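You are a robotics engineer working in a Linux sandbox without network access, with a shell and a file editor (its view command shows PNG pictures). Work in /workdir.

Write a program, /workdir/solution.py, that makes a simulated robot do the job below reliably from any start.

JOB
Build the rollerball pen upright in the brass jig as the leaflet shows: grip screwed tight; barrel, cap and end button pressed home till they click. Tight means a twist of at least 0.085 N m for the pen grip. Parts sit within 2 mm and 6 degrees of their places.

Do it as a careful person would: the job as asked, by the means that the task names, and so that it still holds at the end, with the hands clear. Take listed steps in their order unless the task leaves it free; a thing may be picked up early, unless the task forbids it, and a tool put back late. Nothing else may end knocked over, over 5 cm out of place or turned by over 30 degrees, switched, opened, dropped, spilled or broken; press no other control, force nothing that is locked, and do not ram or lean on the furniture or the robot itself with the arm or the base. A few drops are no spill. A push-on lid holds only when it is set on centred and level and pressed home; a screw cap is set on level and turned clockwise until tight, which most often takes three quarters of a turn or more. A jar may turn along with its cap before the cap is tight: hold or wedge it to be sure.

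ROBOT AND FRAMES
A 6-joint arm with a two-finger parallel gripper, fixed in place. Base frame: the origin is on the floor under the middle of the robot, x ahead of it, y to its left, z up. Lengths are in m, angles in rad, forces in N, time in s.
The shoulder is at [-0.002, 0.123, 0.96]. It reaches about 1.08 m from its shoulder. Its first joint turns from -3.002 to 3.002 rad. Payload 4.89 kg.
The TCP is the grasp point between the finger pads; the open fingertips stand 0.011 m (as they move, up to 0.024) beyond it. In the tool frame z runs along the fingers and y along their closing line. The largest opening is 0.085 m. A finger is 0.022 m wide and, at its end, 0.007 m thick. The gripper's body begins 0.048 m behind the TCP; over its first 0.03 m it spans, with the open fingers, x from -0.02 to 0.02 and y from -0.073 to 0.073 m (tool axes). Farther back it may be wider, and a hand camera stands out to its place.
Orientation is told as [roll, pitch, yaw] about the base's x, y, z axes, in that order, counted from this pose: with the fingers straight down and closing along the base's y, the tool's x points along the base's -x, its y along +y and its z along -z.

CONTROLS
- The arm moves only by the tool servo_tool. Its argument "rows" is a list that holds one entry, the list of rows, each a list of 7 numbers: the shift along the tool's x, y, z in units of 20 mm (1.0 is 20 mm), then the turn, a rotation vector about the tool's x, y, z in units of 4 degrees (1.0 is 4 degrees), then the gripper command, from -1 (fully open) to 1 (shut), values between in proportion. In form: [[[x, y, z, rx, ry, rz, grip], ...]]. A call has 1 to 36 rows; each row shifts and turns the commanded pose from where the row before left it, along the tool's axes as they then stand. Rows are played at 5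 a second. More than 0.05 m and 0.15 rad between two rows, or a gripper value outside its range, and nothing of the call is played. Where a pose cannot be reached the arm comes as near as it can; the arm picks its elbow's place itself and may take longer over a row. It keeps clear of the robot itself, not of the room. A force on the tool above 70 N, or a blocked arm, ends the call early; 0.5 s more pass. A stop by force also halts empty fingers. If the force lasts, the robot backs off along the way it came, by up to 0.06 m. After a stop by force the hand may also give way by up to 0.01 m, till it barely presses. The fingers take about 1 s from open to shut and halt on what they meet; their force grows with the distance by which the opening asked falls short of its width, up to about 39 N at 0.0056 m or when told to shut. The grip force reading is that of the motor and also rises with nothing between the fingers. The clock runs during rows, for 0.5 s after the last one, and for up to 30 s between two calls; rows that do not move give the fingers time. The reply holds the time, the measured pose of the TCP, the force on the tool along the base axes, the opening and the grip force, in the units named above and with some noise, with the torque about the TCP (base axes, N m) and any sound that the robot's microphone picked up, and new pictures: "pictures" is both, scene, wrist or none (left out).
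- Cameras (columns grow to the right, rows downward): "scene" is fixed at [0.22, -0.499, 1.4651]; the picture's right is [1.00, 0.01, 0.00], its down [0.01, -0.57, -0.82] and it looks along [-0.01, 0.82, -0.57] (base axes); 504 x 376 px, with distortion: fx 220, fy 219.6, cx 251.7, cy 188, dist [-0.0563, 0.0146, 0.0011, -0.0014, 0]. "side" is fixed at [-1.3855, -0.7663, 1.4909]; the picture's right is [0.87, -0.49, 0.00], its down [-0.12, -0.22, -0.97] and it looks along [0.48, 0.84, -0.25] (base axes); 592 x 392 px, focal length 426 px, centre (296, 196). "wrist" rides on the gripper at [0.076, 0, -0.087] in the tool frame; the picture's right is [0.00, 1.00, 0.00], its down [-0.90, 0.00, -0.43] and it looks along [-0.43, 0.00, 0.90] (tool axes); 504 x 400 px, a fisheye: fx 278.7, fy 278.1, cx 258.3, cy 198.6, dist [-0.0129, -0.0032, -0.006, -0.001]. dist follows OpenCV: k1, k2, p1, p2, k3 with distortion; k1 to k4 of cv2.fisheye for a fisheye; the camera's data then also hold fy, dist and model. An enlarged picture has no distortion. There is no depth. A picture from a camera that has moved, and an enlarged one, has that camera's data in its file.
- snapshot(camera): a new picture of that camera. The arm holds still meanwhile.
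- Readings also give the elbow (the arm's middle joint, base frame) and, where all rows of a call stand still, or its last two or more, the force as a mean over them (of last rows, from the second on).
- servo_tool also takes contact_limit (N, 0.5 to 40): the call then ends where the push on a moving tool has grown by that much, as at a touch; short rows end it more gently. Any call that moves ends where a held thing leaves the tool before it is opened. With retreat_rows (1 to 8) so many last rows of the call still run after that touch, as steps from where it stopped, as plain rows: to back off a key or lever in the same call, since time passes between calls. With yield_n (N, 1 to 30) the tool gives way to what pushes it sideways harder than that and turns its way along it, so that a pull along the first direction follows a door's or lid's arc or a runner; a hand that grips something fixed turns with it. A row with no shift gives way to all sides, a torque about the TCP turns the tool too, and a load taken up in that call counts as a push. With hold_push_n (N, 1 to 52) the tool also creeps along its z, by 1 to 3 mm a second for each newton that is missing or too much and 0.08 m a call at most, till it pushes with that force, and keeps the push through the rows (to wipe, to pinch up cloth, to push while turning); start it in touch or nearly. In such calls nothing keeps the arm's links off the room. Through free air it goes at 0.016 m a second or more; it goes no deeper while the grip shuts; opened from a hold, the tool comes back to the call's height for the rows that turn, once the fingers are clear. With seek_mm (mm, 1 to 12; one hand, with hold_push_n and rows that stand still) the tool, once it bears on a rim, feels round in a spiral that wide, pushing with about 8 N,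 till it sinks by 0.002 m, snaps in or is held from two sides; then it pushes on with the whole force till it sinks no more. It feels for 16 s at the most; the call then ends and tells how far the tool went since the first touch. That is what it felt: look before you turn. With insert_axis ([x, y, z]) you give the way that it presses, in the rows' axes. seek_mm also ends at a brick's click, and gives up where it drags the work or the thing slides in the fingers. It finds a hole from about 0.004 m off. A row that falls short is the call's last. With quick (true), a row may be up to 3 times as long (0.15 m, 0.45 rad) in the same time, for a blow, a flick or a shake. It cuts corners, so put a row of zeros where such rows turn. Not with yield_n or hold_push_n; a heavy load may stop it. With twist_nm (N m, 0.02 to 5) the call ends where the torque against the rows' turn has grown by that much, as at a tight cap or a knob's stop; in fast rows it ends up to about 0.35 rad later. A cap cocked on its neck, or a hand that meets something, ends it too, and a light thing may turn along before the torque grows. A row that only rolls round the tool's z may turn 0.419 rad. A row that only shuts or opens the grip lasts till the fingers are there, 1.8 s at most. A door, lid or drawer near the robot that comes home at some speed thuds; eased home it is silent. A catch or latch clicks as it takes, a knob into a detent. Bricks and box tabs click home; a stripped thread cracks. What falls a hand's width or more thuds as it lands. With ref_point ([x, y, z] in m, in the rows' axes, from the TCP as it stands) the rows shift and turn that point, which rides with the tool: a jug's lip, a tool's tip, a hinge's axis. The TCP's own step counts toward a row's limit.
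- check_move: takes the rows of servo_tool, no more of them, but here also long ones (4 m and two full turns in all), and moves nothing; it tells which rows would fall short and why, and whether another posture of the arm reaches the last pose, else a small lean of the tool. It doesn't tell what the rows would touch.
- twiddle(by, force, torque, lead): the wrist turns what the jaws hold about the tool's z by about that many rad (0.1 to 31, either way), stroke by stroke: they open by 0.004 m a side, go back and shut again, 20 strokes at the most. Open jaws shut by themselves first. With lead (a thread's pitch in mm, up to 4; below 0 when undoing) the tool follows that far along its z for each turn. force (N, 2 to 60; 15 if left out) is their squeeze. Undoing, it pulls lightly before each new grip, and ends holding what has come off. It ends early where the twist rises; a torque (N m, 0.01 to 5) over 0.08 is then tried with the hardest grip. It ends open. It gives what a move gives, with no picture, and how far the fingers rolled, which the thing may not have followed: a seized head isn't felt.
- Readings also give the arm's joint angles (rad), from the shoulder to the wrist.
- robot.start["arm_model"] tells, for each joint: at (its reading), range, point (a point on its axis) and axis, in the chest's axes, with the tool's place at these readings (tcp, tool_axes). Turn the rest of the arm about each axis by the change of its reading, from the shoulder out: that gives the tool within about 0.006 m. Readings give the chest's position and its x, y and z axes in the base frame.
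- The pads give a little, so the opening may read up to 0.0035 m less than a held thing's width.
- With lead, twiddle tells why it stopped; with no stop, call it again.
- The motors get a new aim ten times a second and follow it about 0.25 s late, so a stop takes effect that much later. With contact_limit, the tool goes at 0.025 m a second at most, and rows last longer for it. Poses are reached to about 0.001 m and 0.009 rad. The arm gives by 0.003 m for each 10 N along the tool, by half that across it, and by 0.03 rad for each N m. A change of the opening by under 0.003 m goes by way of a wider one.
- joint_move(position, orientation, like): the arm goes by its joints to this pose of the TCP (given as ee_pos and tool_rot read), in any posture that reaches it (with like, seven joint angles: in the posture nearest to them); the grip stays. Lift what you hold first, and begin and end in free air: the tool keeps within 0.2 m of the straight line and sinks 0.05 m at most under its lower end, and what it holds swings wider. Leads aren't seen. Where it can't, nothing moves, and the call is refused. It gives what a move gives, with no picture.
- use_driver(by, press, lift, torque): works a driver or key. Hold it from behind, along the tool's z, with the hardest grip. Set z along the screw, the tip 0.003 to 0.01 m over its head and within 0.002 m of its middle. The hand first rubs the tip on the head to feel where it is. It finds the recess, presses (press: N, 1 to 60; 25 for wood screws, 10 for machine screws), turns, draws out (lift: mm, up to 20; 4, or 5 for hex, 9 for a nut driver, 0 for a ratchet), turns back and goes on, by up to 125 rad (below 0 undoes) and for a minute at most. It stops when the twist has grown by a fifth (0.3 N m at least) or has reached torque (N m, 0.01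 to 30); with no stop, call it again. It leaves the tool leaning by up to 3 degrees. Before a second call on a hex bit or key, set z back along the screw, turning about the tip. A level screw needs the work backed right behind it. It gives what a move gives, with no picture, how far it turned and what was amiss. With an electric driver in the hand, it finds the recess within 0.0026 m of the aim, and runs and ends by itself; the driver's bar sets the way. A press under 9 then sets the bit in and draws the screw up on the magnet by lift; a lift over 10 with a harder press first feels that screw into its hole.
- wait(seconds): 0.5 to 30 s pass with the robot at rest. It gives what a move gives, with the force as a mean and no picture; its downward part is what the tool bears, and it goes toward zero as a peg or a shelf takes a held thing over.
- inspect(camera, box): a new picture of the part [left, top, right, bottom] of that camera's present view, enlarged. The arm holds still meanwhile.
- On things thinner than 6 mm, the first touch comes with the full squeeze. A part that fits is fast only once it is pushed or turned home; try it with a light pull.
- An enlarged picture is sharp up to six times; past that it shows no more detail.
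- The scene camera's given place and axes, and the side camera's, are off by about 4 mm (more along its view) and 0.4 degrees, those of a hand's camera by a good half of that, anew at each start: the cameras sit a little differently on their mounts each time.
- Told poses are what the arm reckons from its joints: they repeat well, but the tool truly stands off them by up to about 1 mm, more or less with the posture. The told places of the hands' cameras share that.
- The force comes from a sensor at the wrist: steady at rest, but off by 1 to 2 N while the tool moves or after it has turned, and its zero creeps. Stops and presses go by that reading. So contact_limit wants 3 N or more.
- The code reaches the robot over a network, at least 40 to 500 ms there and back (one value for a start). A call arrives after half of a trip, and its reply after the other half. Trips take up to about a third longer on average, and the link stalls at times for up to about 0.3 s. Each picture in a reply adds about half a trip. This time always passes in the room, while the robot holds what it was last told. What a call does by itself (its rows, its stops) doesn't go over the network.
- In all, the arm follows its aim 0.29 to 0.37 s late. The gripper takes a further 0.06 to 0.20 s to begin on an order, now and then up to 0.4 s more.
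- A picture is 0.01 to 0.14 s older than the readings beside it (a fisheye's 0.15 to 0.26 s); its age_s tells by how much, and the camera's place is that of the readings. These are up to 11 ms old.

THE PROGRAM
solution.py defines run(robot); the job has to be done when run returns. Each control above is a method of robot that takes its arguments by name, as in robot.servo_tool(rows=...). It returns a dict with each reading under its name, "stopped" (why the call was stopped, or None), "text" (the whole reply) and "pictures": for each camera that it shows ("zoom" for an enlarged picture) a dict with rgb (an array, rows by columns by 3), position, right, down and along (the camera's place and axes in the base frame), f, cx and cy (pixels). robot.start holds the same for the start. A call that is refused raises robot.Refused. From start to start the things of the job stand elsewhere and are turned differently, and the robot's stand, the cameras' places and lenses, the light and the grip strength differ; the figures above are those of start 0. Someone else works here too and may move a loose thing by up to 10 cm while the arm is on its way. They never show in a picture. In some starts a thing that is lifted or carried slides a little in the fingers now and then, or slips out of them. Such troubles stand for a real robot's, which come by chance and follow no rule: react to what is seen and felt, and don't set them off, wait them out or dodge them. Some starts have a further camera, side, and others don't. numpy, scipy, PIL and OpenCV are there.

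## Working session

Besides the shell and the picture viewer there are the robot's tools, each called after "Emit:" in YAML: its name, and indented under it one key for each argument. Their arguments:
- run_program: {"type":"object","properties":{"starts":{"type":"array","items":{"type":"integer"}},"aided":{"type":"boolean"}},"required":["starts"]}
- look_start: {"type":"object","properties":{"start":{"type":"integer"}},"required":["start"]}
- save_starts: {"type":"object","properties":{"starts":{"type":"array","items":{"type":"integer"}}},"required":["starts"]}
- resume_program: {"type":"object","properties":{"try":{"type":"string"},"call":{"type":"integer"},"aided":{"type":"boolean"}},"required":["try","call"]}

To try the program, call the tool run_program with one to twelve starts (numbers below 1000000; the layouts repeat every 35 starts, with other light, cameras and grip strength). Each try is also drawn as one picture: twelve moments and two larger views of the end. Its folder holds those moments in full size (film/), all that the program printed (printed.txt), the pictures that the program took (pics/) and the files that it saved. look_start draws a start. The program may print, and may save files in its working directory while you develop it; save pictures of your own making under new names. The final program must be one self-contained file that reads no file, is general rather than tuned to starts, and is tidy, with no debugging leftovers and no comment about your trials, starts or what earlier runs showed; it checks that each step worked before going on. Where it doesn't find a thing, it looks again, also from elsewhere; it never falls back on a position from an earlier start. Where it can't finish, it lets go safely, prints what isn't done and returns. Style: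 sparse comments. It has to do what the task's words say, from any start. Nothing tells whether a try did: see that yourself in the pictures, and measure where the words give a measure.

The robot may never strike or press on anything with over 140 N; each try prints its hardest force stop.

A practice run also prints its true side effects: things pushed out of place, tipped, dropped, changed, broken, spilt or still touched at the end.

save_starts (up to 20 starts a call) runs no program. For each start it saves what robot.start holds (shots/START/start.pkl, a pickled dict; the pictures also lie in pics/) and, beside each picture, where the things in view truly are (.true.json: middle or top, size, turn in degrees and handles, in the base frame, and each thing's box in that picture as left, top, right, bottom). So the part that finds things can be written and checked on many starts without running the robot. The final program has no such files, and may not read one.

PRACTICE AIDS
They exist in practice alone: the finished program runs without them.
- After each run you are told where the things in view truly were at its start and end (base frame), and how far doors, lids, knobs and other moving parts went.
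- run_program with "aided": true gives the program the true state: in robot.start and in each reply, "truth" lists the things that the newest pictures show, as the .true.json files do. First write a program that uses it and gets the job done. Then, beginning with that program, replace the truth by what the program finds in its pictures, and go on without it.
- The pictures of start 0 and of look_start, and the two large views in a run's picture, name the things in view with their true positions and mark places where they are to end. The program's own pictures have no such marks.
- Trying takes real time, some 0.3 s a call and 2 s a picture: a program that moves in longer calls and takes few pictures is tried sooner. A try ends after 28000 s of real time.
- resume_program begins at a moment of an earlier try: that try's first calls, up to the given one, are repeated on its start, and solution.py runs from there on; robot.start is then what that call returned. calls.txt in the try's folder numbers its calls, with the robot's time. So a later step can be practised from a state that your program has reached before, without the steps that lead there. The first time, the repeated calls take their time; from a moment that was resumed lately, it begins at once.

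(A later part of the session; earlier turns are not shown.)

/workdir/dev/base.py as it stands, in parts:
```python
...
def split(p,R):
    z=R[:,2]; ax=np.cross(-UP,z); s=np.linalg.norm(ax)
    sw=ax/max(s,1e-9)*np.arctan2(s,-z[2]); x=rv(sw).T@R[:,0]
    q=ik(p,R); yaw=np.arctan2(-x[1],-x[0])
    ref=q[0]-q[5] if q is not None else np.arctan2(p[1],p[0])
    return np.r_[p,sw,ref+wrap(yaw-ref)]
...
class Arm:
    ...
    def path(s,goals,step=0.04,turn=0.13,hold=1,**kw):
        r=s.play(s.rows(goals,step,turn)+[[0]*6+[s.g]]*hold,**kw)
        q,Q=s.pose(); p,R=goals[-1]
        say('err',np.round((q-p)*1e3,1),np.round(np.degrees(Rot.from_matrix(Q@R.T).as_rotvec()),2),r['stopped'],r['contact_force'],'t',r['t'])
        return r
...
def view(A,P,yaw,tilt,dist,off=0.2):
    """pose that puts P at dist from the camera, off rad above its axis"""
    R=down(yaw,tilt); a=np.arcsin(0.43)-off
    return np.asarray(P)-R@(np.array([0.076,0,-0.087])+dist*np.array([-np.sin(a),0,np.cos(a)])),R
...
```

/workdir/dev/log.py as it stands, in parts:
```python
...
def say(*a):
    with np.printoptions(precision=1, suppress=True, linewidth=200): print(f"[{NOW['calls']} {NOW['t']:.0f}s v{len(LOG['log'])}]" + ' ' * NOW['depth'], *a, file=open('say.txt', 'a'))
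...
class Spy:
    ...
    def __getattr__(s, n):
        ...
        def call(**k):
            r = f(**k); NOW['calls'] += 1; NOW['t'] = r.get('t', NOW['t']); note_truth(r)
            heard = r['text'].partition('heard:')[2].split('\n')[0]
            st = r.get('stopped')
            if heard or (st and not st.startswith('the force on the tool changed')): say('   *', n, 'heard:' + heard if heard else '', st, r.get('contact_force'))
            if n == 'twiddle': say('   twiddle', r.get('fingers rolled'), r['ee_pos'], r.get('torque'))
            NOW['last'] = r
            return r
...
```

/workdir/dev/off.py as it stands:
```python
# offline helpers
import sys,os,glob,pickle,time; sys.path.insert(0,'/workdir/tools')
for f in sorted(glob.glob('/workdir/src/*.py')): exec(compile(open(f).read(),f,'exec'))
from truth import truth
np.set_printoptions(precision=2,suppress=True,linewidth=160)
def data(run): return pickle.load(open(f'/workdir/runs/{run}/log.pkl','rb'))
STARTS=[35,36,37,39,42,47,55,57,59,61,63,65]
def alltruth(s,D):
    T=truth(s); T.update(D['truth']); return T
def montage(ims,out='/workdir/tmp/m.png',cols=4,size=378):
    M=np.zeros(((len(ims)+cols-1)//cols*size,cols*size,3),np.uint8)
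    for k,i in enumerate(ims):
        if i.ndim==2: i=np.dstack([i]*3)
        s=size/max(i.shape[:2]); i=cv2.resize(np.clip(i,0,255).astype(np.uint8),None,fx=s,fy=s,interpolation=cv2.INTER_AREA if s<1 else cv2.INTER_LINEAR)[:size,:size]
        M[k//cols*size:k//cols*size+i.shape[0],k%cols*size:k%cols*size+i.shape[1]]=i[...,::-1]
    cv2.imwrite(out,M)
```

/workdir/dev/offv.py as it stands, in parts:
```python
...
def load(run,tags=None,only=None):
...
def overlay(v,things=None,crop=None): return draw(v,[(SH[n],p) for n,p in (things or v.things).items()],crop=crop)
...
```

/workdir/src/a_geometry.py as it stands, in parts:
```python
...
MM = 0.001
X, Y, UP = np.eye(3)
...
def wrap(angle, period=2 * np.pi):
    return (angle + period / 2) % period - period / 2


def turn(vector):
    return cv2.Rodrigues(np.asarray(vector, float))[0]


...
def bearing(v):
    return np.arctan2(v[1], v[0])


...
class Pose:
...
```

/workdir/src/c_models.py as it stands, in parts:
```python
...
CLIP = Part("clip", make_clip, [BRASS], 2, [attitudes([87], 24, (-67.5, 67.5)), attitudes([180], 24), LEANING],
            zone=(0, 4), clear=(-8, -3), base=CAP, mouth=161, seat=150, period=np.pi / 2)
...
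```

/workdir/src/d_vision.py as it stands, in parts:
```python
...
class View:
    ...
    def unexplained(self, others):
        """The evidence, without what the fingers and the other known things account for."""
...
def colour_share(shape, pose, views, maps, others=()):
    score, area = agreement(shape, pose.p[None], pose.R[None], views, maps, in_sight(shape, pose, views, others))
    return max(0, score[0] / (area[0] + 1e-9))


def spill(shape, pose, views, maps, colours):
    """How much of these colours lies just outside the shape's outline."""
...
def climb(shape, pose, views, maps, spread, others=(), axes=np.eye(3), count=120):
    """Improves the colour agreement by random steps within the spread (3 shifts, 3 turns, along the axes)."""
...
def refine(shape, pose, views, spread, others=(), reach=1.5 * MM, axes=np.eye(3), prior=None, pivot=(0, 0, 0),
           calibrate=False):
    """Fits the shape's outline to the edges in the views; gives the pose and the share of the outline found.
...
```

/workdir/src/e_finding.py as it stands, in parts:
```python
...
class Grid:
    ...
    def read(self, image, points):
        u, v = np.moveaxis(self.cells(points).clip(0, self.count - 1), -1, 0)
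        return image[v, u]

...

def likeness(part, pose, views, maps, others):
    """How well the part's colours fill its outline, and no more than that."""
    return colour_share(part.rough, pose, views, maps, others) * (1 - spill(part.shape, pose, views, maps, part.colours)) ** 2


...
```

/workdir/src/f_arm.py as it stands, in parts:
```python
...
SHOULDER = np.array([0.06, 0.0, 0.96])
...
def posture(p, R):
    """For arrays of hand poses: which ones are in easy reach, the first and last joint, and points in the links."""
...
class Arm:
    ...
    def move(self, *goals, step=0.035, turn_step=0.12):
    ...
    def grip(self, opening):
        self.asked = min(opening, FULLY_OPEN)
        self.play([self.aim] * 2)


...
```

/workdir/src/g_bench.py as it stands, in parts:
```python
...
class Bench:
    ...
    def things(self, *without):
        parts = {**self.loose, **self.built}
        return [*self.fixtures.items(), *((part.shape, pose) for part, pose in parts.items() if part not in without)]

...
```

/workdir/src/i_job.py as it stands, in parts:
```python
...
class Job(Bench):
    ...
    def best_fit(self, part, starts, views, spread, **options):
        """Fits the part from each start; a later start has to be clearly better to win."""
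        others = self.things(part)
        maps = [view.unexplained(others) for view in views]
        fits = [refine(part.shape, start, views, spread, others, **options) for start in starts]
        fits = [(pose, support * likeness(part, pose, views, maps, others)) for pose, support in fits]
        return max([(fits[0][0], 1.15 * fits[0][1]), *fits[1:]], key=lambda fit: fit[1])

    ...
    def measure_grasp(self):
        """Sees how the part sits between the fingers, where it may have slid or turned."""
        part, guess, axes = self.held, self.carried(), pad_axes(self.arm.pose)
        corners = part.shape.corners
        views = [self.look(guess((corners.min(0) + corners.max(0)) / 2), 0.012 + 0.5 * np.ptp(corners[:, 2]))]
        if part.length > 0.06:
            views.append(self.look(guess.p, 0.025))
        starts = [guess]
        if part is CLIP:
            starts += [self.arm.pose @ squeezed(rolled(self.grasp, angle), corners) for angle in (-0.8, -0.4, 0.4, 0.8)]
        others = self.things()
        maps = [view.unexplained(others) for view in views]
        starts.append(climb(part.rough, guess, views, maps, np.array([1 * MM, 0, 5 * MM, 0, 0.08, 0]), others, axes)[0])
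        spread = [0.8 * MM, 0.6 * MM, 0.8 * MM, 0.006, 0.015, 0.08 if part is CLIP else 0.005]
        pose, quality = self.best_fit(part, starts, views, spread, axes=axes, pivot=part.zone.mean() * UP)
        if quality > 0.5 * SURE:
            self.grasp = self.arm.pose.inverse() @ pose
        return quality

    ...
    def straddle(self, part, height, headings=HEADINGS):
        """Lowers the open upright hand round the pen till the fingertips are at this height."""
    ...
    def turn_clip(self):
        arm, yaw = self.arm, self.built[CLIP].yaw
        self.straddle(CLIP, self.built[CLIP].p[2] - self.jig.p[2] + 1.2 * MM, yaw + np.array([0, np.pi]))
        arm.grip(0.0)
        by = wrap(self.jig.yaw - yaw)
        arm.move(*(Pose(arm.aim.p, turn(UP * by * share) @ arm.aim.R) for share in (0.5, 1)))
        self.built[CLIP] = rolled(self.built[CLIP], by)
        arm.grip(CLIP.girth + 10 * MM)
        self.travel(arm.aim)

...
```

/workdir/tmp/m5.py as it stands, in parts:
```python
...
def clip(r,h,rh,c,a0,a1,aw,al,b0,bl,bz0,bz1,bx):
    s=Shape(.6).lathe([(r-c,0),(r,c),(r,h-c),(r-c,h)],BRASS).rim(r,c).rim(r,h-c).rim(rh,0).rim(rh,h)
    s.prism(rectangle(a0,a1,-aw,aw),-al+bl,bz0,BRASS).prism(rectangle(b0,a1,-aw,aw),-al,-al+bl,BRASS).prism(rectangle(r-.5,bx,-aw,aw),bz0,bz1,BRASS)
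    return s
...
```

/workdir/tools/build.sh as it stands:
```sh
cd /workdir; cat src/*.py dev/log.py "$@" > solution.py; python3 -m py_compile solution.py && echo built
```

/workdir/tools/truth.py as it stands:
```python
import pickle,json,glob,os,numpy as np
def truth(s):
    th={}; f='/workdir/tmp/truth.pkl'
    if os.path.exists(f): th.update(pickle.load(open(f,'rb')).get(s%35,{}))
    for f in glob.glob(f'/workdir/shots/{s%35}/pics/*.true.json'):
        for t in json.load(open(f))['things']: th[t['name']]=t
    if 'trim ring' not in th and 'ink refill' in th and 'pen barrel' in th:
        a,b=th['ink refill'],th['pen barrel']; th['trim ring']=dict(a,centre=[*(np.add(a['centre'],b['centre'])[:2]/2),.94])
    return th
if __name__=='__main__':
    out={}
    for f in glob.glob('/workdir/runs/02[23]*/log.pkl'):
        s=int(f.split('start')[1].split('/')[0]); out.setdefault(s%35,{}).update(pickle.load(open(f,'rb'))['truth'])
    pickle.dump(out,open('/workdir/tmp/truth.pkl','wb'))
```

```bash
cd /workdir; cat runs/026_start3/say.txt | cut -c1-190; cat runs/026_start3/printed.txt
```

```text
[9 12s v5]  find_jig
[21 44s v11]  calibrate
[45 116s v23]  examine barrel [783.4 466.9 905.5] -> ['barrel']
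[49 127s v25]  examine refill [670.6 425.8 905.5] -> ['refill']
[53 136s v27]  examine trim ring [727.  446.3 937.5] -> ['trim ring']
[57 147s v29]  examine cap [617.6 256.2 920.3] -> ['cap']
[61 158s v31]  examine grip [470.6 263.7 924.3] -> ['clip']
[65 171s v33]  examine grip [485.6  46.2 906.3] -> ['end button']
[69 184s v35]  examine grip [379.1 200.7 924.3] -> ['grip']
[69 184s v35]  search_everywhere
[74 199s v35]       * servo_tool  stopped in row 7: the force on the tool changed by as much as was asked; the commanded pose now lies on the row's line, as far along as the tool got [0.2, 0
[74 199s v35]     descend met 3 [0.2, 0.4, 0.2]
[74 199s v35]  press_on 3 -0.5
[82 216s v38] survey jig [625.2 287.4 899. ] -134.9 cal [-0.8 -0.1 -0.5  1.1  0.9  0.5] 
      barrel err [-0.5  0.4 -0.8] tilt 0/0 
      refill err [-0.7  0.4 -0.5] tilt 0/0 
      trim ring err [-1.2  0.9 -0.9] tilt 1/0 
      cap err [-0.4  0.3 -1. ] tilt 0/0 
      clip err [-0.9  0.7 -1.1] tilt 87/87 
      end button err [-1.1  1.  -1.2] tilt 0/0 
      grip err [-0.4  1.1 -1.2] tilt 1/0
[82 216s v38] == barrel
[82 216s v38]  plan direct 0.91 lean 9 -> 9 open 22.2
[85 223s v39]   fit approach q 0.52 moved [-0.1  0.4 -0. ] turn [-0.1  0.1  0.7] err [-0.6  0.8 -0.8] tilt 0/0
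[89 233s v39]  picked w 14.1 miss [ 0.7 -0.1 -0.3]
[93 238s v41]   fit measure_grasp q 0.5 moved [-0.3  0.9  0.3] turn [-0.5 -0.2  0.1] err [-0.3  0.4 -0.6] tilt 0/1
[94 238s v42]   pen off [-0.2 -0.2]
[97 245s v42]    descend 6.8 3.5 free foot [ 0.1  0.1 47.6] F [-0.1, 0.0, 0.0]
[102 255s v42]     descend 8.3 3.5 free foot [ 0.2 -0.1 38.8] F [0.4, 0.0, -0.3]
[102 255s v42]  feel_in True
[103 260s v42]      * servo_tool heard: snap None [-0.6, -1.9, 16.5]
[103 260s v42]    descend 34.9 22 free foot [ 0.8  0.1 12.2] F [-0.6, -1.9, 16.5]
[111 274s v44]    fit see_on_pen q 0.58 moved [ 0.3 -0.1  0.4] turn [0.2 0.2 0.1] err [-0.5  0.4 -0.5] tilt 0/0
[111 274s v44]  on pen 0.4 yaw 0.1
[111 274s v44] == refill
[111 274s v44]  plan direct 0.97 lean 0 -> 0 open 14.1
[114 282s v45]   fit approach q 1.02 moved [0.6 0.5 0. ] turn [-0.  0.  0.] err [-0.2  0.9 -0.5] tilt 0/0
[120 295s v45]  picked w 6.1 miss [-0.2 -0.1 -0.6]
[124 300s v47]   fit measure_grasp q 0.75 moved [0.3 1.8 0.1] turn [ 0.1 -0.9 -0. ] err [ 0.7  1.4 -0.5] tilt 1/0
[125 300s v48]   pen off [-0.  0.]
[130 310s v48]    descend 4.2 3.5 free foot [  0.   -0.1 114.5] F [0.0, 0.0, 0.2]
[131 313s v48]       * servo_tool  stopped in row 11: the force on the tool changed by as much as was asked; the commanded pose now lies on the row's line, as far along as the tool got [0.3,
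[131 313s v48]     descend 9.5 3.5 met foot [ -0.5  -0.5 110. ] F [0.3, 0.2, 0.3]
[134 319s v48]       * servo_tool  stopped in row 10: the force on the tool changed by as much as was asked; the commanded pose now lies on the row's line, as far along as the tool got [-0.4
[134 319s v48]     descend 7.0 3.5 met foot [ -1.   -0.2 109.9] F [-0.4, -0.3, 0.7]
[137 325s v48]     descend 8.0 3.5 free foot [  0.6   0.  104.4] F [1.0, -0.3, 0.2]
[137 325s v48]  feel_in True
[138 333s v48]      * servo_tool  stopped in row 32: the force on the tool changed by as much as was asked; the commanded pose now lies on the row's line, as far along as the tool got [0.2, 
[138 333s v48]    descend 91.3 4.5 met foot [ 1.   0.6 17.7] F [0.2, 0.1, 1.1]
[145 346s v50]    fit see_on_pen q 0.37 moved [ 0.3 -0.   0.2] turn [-0.1  0.3  0. ] err [-0.5  0.4 -0.3] tilt 0/0
[145 346s v50]  on pen 0.2 yaw 0.0
[145 346s v50] == trim ring
[145 346s v50]  plan direct 0.68 lean 0 -> 1 open 24.5
[148 353s v51]   fit approach q 0.92 moved [0.1 0.6 0. ] turn [ 0.2 -0.1  0. ] err [-0.1  0.6 -0.9] tilt 1/0
[154 364s v51]  picked w 17.3 miss [-0.2 -0.1  0.5]
[157 370s v52]   fit measure_grasp q 0.71 moved [-0.2  1.3  0.4] turn [ 0.2 -0.7 -0. ] err [-0.4  1.5 -1. ] tilt 1/0
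[158 370s v53]   pen off [ 0.3 -0.2]
[164 382s v53]    descend 37.5 3.5 free foot [  0.1  -0.1 113.7] F [-0.1, 0.0, 0.2]
[165 385s v53]       * servo_tool  stopped in row 10: the force on the tool changed by as much as was asked; the commanded pose now lies on the row's line, as far along as the tool got [0.1,
[165 385s v53]     descend 8.7 3.5 met foot [  0.2  -0.1 110.2] F [0.1, 0.7, 0.2]
[168 391s v53]       * servo_tool  stopped in row 8: the force on the tool changed by as much as was asked; the commanded pose now lies on the row's line, as far along as the tool got [0.4, 
[168 391s v53]     descend 8.0 3.5 met foot [ -0.6  -0.6 110.5] F [0.4, 0.6, 0.2]
[171 397s v53]     descend 8.0 3.5 free foot [  0.7  -0.1 104.6] F [0.8, 0.2, 0.1]
[171 397s v53]  feel_in True
[172 401s v53]      * servo_tool  stopped in row 12: the force on the tool changed by as much as was asked; the commanded pose now lies on the row's line, as far along as the tool got [0.0, 
[172 401s v53]    descend 7.4 4.5 met foot [  1.   -0.1 100.3] F [0.0, 0.0, 0.6]
[179 414s v55]    fit see_on_pen q 0.09 moved [ 0.8 -0.3  0.7] turn [ 0.6  1.  -0. ] err [-0.   1.1 -0.3] tilt 1/0
[183 427s v57]    fit see_on_pen q 0.14 moved [ 0.5 -0.3  0.9] turn [0.6 0.3 0.1] err [-0.3  1.1 -0.1] tilt 1/0
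[183 427s v57]  on pen 0.9 yaw 0.1
[183 427s v57] == grip
[183 427s v57]  plan direct 0.99 lean 0 -> -1 open 21.8
[186 434s v58]   fit approach q 0.39 moved [-0.1  0.2  0. ] turn [-0.3  0.2 -0. ] err [-0.5  1.3 -1.2] tilt 1/0
[190 444s v58]  picked w 13.7 miss [ 0.3 -0.3  0.6]
[193 450s v59]   fit measure_grasp q 0.39 moved [-0.4  0.9  0.5] turn [-0.2  0.9 -0. ] err [-0.6  1.3 -0.4] tilt 1/1
[194 450s v60]   pen off [ 0.1 -0.2]
[200 463s v60]    descend 34.5 3.5 free foot [  0.5   0.2 114.6] F [-0.2, 0.3, -0.5]
[205 473s v60]       * servo_tool  stopped in row 14: the force on the tool changed by as much as was asked; the commanded pose now lies on the row's line, as far along as the tool got [0.1,
[205 473s v60]     descend 8.9 3.5 met foot [  0.3  -0.2 107.5] F [0.1, 0.4, 0.0]
[205 473s v60]  feel_in True
[206 476s v60]      * servo_tool  stopped in row 7: the force on the tool changed by as much as was asked; the commanded pose now lies on the row's line, as far along as the tool got [0.1, 0
[206 476s v60]    descend 6.3 4.5 met foot [  0.3  -0.1 107.5] F [0.1, 0.2, 0.5]
[213 488s v62]    fit see_on_pen q 0.22 moved [ 0.1 -0.1  3.6] turn [0.2 0.2 0. ] err [-0.8  0.4 -0.4] tilt 0/0
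[213 488s v62]  on pen 3.6 yaw 0.0
[216 495s v63]    pen off [-0.1 -0. ]
[221 548s v63]      twiddle 12.008 [0.6252, 0.287, 1.0315] [-0.04, -0.28, 0.11]
[222 594s v63]      * twiddle  the twist at the wrist rose to the torque asked for [0.7, -0.5, -0.4]
[222 594s v63]      twiddle 7.069 [0.6247, 0.2863, 1.0307] [0.12, 0.08, -0.01]
[224 598s v63]  screw
[228 606s v65]    fit see_on_pen q 0.21 moved [-0.6  0.2  0.7] turn [ 0.1 -0.2  0. ] err [-0.5  0.6 -0.3] tilt 0/0
[228 606s v65]  on pen 0.7 yaw 0.0
[228 606s v65] == cap
[228 606s v65]  plan direct 0.73 lean -27 -> -27 open 25.9
[232 614s v66]   fit approach q 0.5 moved [-0.5  0.2  0. ] turn [-0.1  0.4 -0. ] err [-0.9  0.5 -1. ] tilt 0/0
[235 622s v66]  picked w 17.3 miss [-0.1 -0.2  0. ]
[238 631s v67]   fit measure_grasp q 0.35 moved [0.6 1.  0.1] turn [-0.1 -0.3 -0. ] err [-0.6  0.4 -1.5] tilt 0/1
[239 631s v68]   pen off [-0.9 -0.2]
[245 644s v68]    descend 18.2 3.5 free foot [ -1.4   0.2 130.5] F [0.4, -0.1, -0.1]
[247 649s v68]     descend 9.3 3.5 free foot [ -0.7  -0.1 120.9] F [0.5, 0.0, 0.4]
[247 649s v68]  feel_in True
[248 654s v68]      * servo_tool heard: snap None [0.1, 0.8, 18.7]
[248 654s v68]    descend 24.4 20 free foot [ -0.3  -0.4 103.8] F [0.1, 0.8, 18.7]
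[256 669s v70]    fit see_on_pen q 0.23 moved [-0.5  0.5  0.3] turn [-0.1  0.  -0. ] err [-0.4  0.9 -1.2] tilt 0/0
[256 669s v70]  on pen 0.3 yaw -0.0
[256 669s v70] == clip
[256 669s v70]  plan DETOUR -0.06 lean 0 -> 0 open 12.7
[260 681s v71]   fit approach q 0.79 moved [0.2 0.4 0. ] turn [0.4 0.3 0.4] err [-0.7  1.  -1. ] tilt 87/87
[262 688s v71]  picked w 4.0 miss [-0.1  0.1 -0.5]
[265 701s v71]     descend 12.9 3.5 free foot [-62.8 116.1   8.2] F [-0.3, 0.3, 1.1]
[268 706s v71]  put_down
[270 709s v71]  empty_hand
[275 723s v73]   examine clip [562.3 403.5 907.2] -> ['clip']
[275 723s v73]   search_everywhere
[275 723s v73]  find_again clip err [-0.3  1.1 -1. ] tilt 87/87
[275 723s v73]  plan direct 0.19 lean -54 -> 33 open 27.7
[278 731s v74]   fit approach q 0.86 moved [ 0.1 -0.1 -0. ] turn [-0.5  0.2 -0.2] err [-0.2  1.  -0.8] tilt 88/87
[284 743s v74]  picked w 19.2 miss [-0.2 -0.1  0.2]
[288 751s v75]   fit measure_grasp q 0.18 moved [-0.8  0.8 -1.7] turn [ -0.    0.8 -20.8] err [-0.3  1.2 -0.2] tilt 1/1
[289 751s v76]   pen off [0.  0.7]
[295 765s v76]    descend 33.8 3.5 free foot [  0.3   2.7 165.4] F [0.2, 0.6, -0.2]
[297 770s v76]     descend 9.1 3.5 free foot [ -0.2   0.7 156.6] F [0.6, 0.1, 0.2]
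[297 770s v76]  feel_in True
[298 773s v76]      * servo_tool  stopped in row 12: the force on the tool changed by as much as was asked; the commanded pose now lies on the row's line, as far along as the tool got [0.0, 
[298 773s v76]    descend 9.4 4.5 met foot [  0.    0.4 150.6] F [0.0, 0.2, 0.8]
[305 785s v78]    fit see_on_pen q 0.18 moved [-0.5  0.6  0.9] turn [ 0.  -0.1 -1.9] err [-0.2  1.1 -0.1] tilt 0/0
[305 785s v78]  on pen 0.9 yaw -142.8
[308 795s v79]    pen off [-0.6  0.2]
[318 824s v79]  turn_clip
[322 831s v81]    fit see_on_pen q 0.29 moved [0.1 0.1 0.5] turn [-0.1 -0.3 71. ] err [-0.1  0.6 -0.5] tilt 0/0
[322 831s v81]  on pen 0.5 yaw 71.0
[325 837s v82]    pen off [0.  0.3]
[335 858s v82]  turn_clip
[339 865s v84]    fit see_on_pen q 0.27 moved [-0.7  0.2  0.7] turn [-0.   0.2  1.5] err [-0.4  0.8 -0.3] tilt 0/0
[339 865s v84]  on pen 0.7 yaw 1.5
[339 865s v84] == end button
[339 865s v84]  plan direct 0.54 lean 0 -> 0 open 23.9
[342 874s v85]   fit approach q 0.0 moved [ 0.  -0.2  0. ] turn [0. 0. 0.] err [ 51.  -37.3  -1.2] tilt 0/0
[347 887s v87]   examine end button [484.9  46.9 898.8] -> []
[356 911s v91]   examine end button [432.9  83.4 906. ] -> ['end button']
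[356 911s v91]   search_everywhere
[356 911s v91]  find_again end button err [-1.2  1.1 -1.3] tilt 1/0
[356 911s v91]  plan direct 0.54 lean 0 -> -1 open 24.0
[359 918s v92]   fit approach q 0.38 moved [ 0.3 -0.3  0. ] turn [ 0.1  0.1 -0. ] err [-0.9  0.9 -1.3] tilt 1/0
[364 928s v92]  picked w 16.0 miss [ 0.1 -0.  -0.3]
[367 935s v93]   fit measure_grasp q 0.48 moved [0.  1.1 0.4] turn [-0.1  0.3 -0. ] err [-0.7  0.9 -0.4] tilt 1/1
[368 935s v94]   pen off [-0.4  0.2]
[371 942s v94]    descend 5.4 3.5 free foot [ -0.3   0.4 164.7] F [0.3, -0.2, 0.2]
[374 948s v94]     descend 9.0 3.5 free foot [ -0.3   0.5 155.8] F [-0.1, 0.1, 0.3]
[374 948s v94]  feel_in True
[375 952s v94]      * servo_tool heard: snap stopped in row 10: the force on the tool changed by as much as was asked; the commanded pose now lies on the row's line, as far along as the tool
[375 952s v94]    descend 6.9 12 met foot [  0.2   0.1 154.6] F [0.6, -0.3, 1.5]
[382 964s v96]    fit see_on_pen q 0.2 moved [0.  0.3 0.8] turn [0.2 0.1 0. ] err [-0.8  0.7 -0.2] tilt 0/0
[382 964s v96]  on pen 0.8 yaw 0.0
[384 968s v96] empty_hand
[385 970s v96] end cpu 50
```

View /workdir/runs/026_start3/film.png

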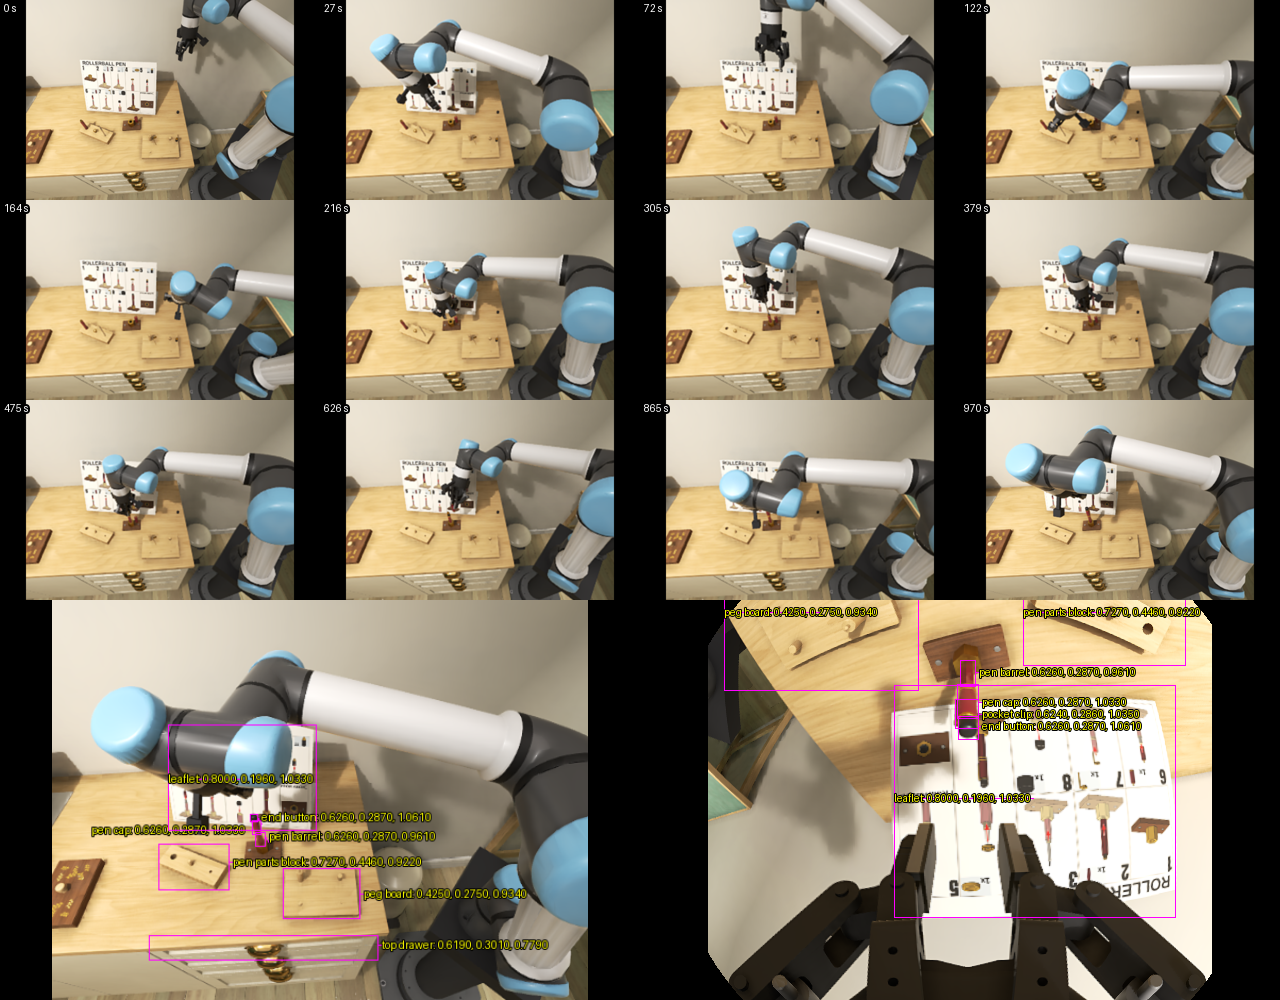

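```bash
cd /workdir; sed -n '306,322p' runs/026_start3/calls.txt | cut -c1-150; cat > tmp/w1.py <<'E'
import sys
exec(open('/workdir/dev/off.py').read()); exec(open('/workdir/dev/offv.py').read())
run=sys.argv[1]; idx=[int(a)-1 for a in sys.argv[2].split(',')]
V,D=load(run,only=idx); ims=[]
for v in V:
    e=D['log'][v.index]; nxt=D['log'][min(v.index+1,len(D['log'])-1)]
    v.eye.error=e['error']
    im=overlay(v) if len(sys.argv)>3 else v.rgb.clip(0,255).astype(np.uint8).copy()
    cv2.putText(im,f"{v.index+1} {v.tag} {e['part']}",(4,16),cv2.FONT_HERSHEY_SIMPLEX,.55,(0,255,0),2); ims.append(im)
    print(v.index+1,v.tag,'roll',np.degrees(posture(v.hand.p,v.hand.R)[2]).round())
montage(ims,cols=min(4,len(ims)),size=378 if len(ims)>2 else 504)
E
python3 tmp/w1.py 026_start3 47,48,52,53,54,55,56,57,75,76,79,94
```

```text
306 788.7 s servo_tool
307 795.1 s servo_tool
308 795.4 s inspect
309 797.3 s servo_tool
310 798.9 s servo_tool
311 800.5 s servo_tool
312 803.2 s servo_tool
313 805.2 s servo_tool
314 813.4 s servo_tool
315 818.0 s servo_tool
316 820.2 s servo_tool
317 822.0 s servo_tool
318 823.6 s servo_tool
319 826.3 s servo_tool
320 826.6 s inspect
321 831.0 s servo_tool
322 831.3 s inspect
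47 measure_grasp roll -6.0
48 measure_pen roll -6.0
52 measure_grasp roll -2.0
53 measure_pen roll -2.0
54 see_on_pen roll -0.0
55 see_on_pen roll 76.0
56 see_on_pen roll 143.0
57 see_on_pen roll -58.0
75 measure_grasp roll -0.0
76 measure_pen roll -0.0
79 measure_pen roll -67.0
94 measure_pen roll 3.0
```

View /workdir/tmp/m.png

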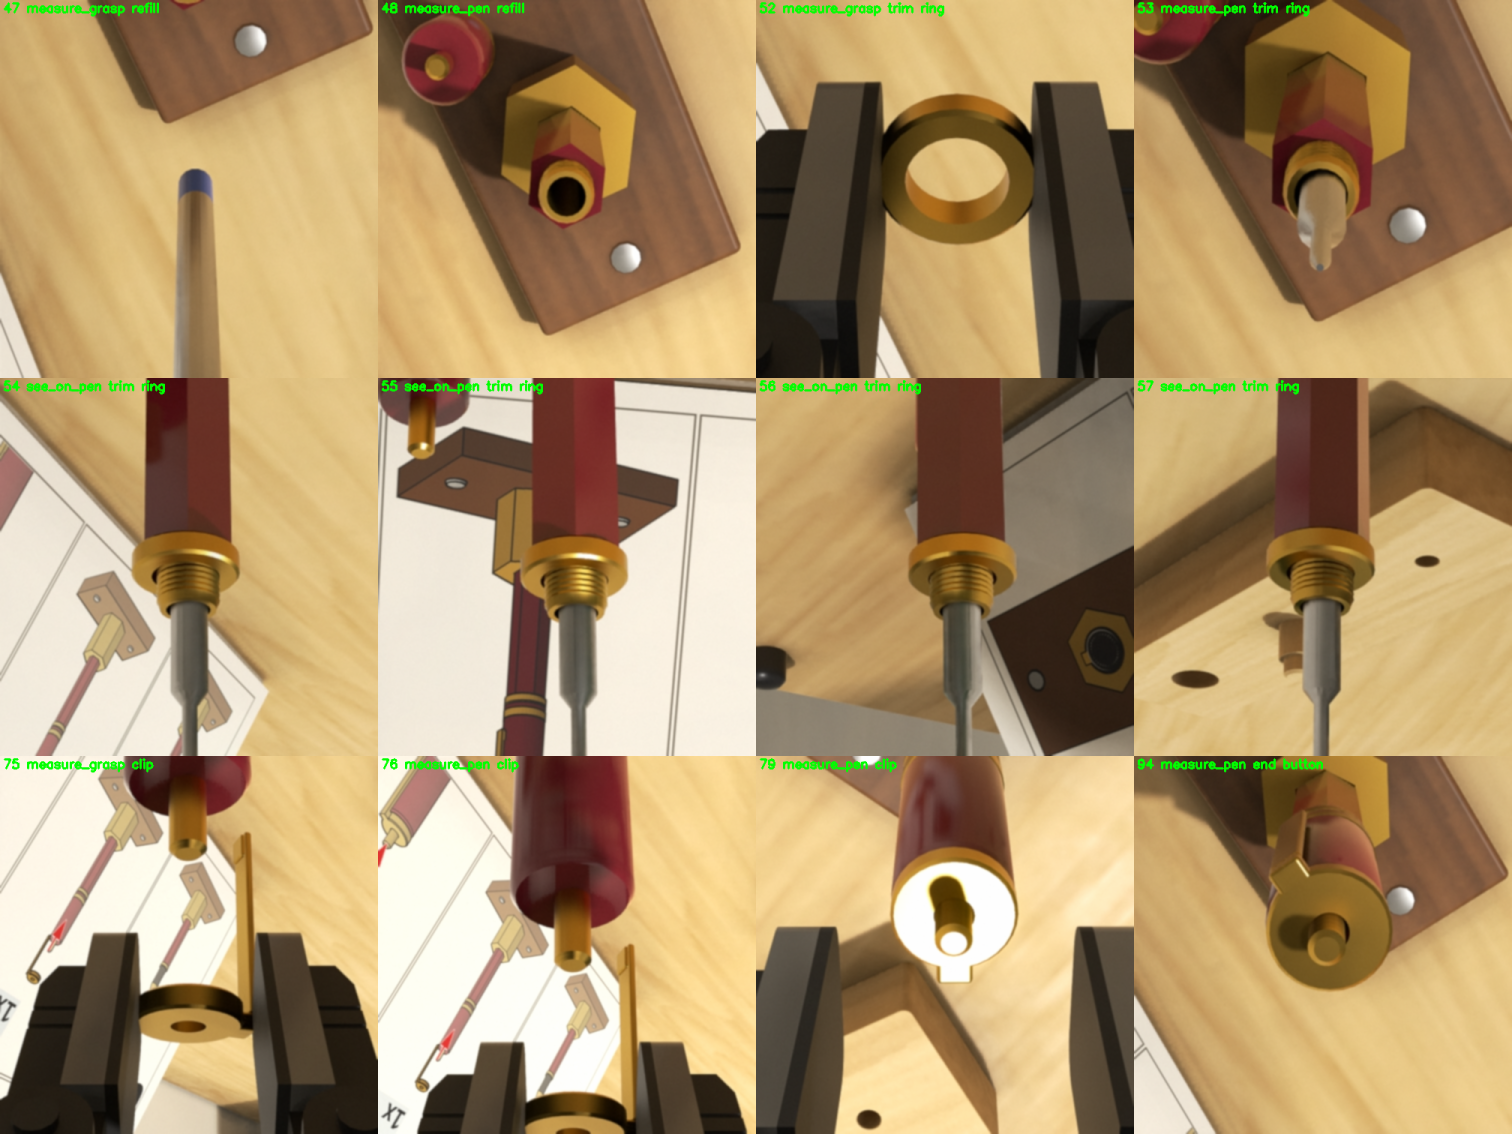

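```bash
cd /workdir; python3 - <<'E'
p='src/i_job.py'; s=open(p).read()
s=s.replace("""        maps = [view.unexplained(others) for view in views]
        fits = [refine(part.shape, start, views, spread, others, **options) for start in starts]
        fits = [(pose, support * likeness(part, pose, views, maps, others)) for pose, support in fits]
""","""        maps, rest = [view.evidence for view in views], [view.unexplained(others) for view in views]
        fits = [refine(part.shape, start, views, spread, others, **options) for start in starts]
        fits = [(pose, support * likeness(part, pose, views, maps, rest, others)) for pose, support in fits]
""")
s=s.replace("""        others = self.things()
        maps = [view.unexplained(others) for view in views]
        starts.append(climb(part.rough, guess, views, maps, np.array([1 * MM, 0, 5 * MM, 0, 0.08, 0]), others, axes)[0])
""","""        maps, slide = [view.evidence for view in views], np.array([1 * MM, 0, 5 * MM, 0, 0.08, 0])
        starts.append(climb(part.rough, guess, views, maps, slide, self.things(), axes)[0])
""")
s=s.replace("""        self.straddle(CLIP, self.built[CLIP].p[2] - self.jig.p[2] + 1.2 * MM, yaw + np.array([0, np.pi]))
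        arm.grip(0.0)
        by = wrap(self.jig.yaw - yaw)
        arm.move(*(Pose(arm.aim.p, turn(UP * by * share) @ arm.aim.R) for share in (0.5, 1)))
""","""        by, ahead = np.clip(wrap(self.jig.yaw - yaw), -2, 2), bearing(self.jig.p - SHOULDER)
        heading = ahead + wrap(yaw + by / 2 - ahead, np.pi) - by / 2
        self.straddle(CLIP, self.built[CLIP].p[2] - self.jig.p[2] + 1 * MM, [heading])
        arm.grip(0.0)
        arm.move(Pose(arm.aim.p, turn(UP * by) @ arm.aim.R), turn_step=0.08)
""")
open(p,'w').write(s)
p='src/e_finding.py'; s=open(p).read()
s=s.replace("""def likeness(part, pose, views, maps, others):
    \"\"\"How well the part's colours fill its outline, and no more than that.\"\"\"
    return colour_share(part.rough, pose, views, maps, others) * (1 - spill(part.shape, pose, views, maps, part.colours)) ** 2
""","""def likeness(part, pose, views, maps, unexplained, others):
    \"\"\"How well the part's colours fill its outline, and no more than that.\"\"\"
    within = colour_share(part.rough, pose, views, maps, others)
    return within * (1 - spill(part.shape, pose, views, unexplained, part.colours)) ** 2
""")
s=s.replace("support * likeness(part, pose, views, maps, others)","support * likeness(part, pose, views, maps, maps, others)")
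open(p,'w').write(s)
p='dev/log.py'; s=open(p).read()
s=s.replace("not st.startswith('the force on the tool changed')","'changed by as much as was asked' not in st")
s=s.replace("say('   *', n, 'heard:' + heard if heard else '', st,","say('   *', n, 'heard:' + heard if heard else '', st and st[:130].replace('the force on the tool changed by as much as was asked', 'CONTACT').split('CONTACT')[0],")
open(p,'w').write(s)
E
cat > tools/rep.py <<'E'
"""short report of runs: python3 tools/rep.py 027"""
import sys,glob,re,os
for d in sorted(glob.glob(f'/workdir/runs/{sys.argv[1]}*'),key=lambda d:(d.split('/')[-1][:3],int(d.split('start')[1]))):
    if not os.path.exists(d+'/say.txt'): continue
    L=open(d+'/say.txt').read().split('\n'); s=int(d.split('start')[1]); out=[]; part='survey'; hops={}; odd=[]
    for l in L:
        t=l.partition('] ')[2].strip(); at=l.partition(']')[0][1:]
        if t.startswith('=='): part=t[3:].split()[-1]
        if re.match(r'descend [\d.]+ 3.5 met',t): hops[part]=hops.get(part,0)+1
        m=re.match(r'fit (\w+) q ([\d.]+) moved \[(.*?)\]',t)
        if m:
            mv=max(abs(float(x)) for x in m[3].split())
            if float(m[2])<0.2 or (mv>2.5 and not (m[1]=='see_on_pen' and part=='grip' and mv<4.5)): odd.append(f'{at} {part}: {t[:150]}')
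        if ('RAISED' in t and t.split()[0] not in ('mount',)) or t.startswith(('!!','feel_in False','press_on 35','put_down')) or (t.startswith('*') and 'snap' not in t and 'torque asked' not in t) or 'Traceback' in l or 'Error' in l:
            odd.append(f'{at} {part}: {t[:170] or l[:170]}')
    end=[l for l in L if 'end cpu' in l]
    pr=open(d+'/printed.txt').read() if os.path.exists(d+'/printed.txt') else ''
    print(f"## {os.path.basename(d)} (L{s%35}) {'FAIL' if 'Not done' in pr or 'Error' in pr else 'ok'} {end[0] if end else ''} blocks {hops} turns {sum('] ' in l and l.endswith(' turn_clip') for l in L)}")
    n=int(sys.argv[2]) if len(sys.argv)>2 else 8
    for o in odd[:n]: print('   ',re.sub(r' +',' ',o))
    if len(odd)>n: print('    ...',len(odd)-n,'more')
E
tools/build.sh
```

```text
built
```

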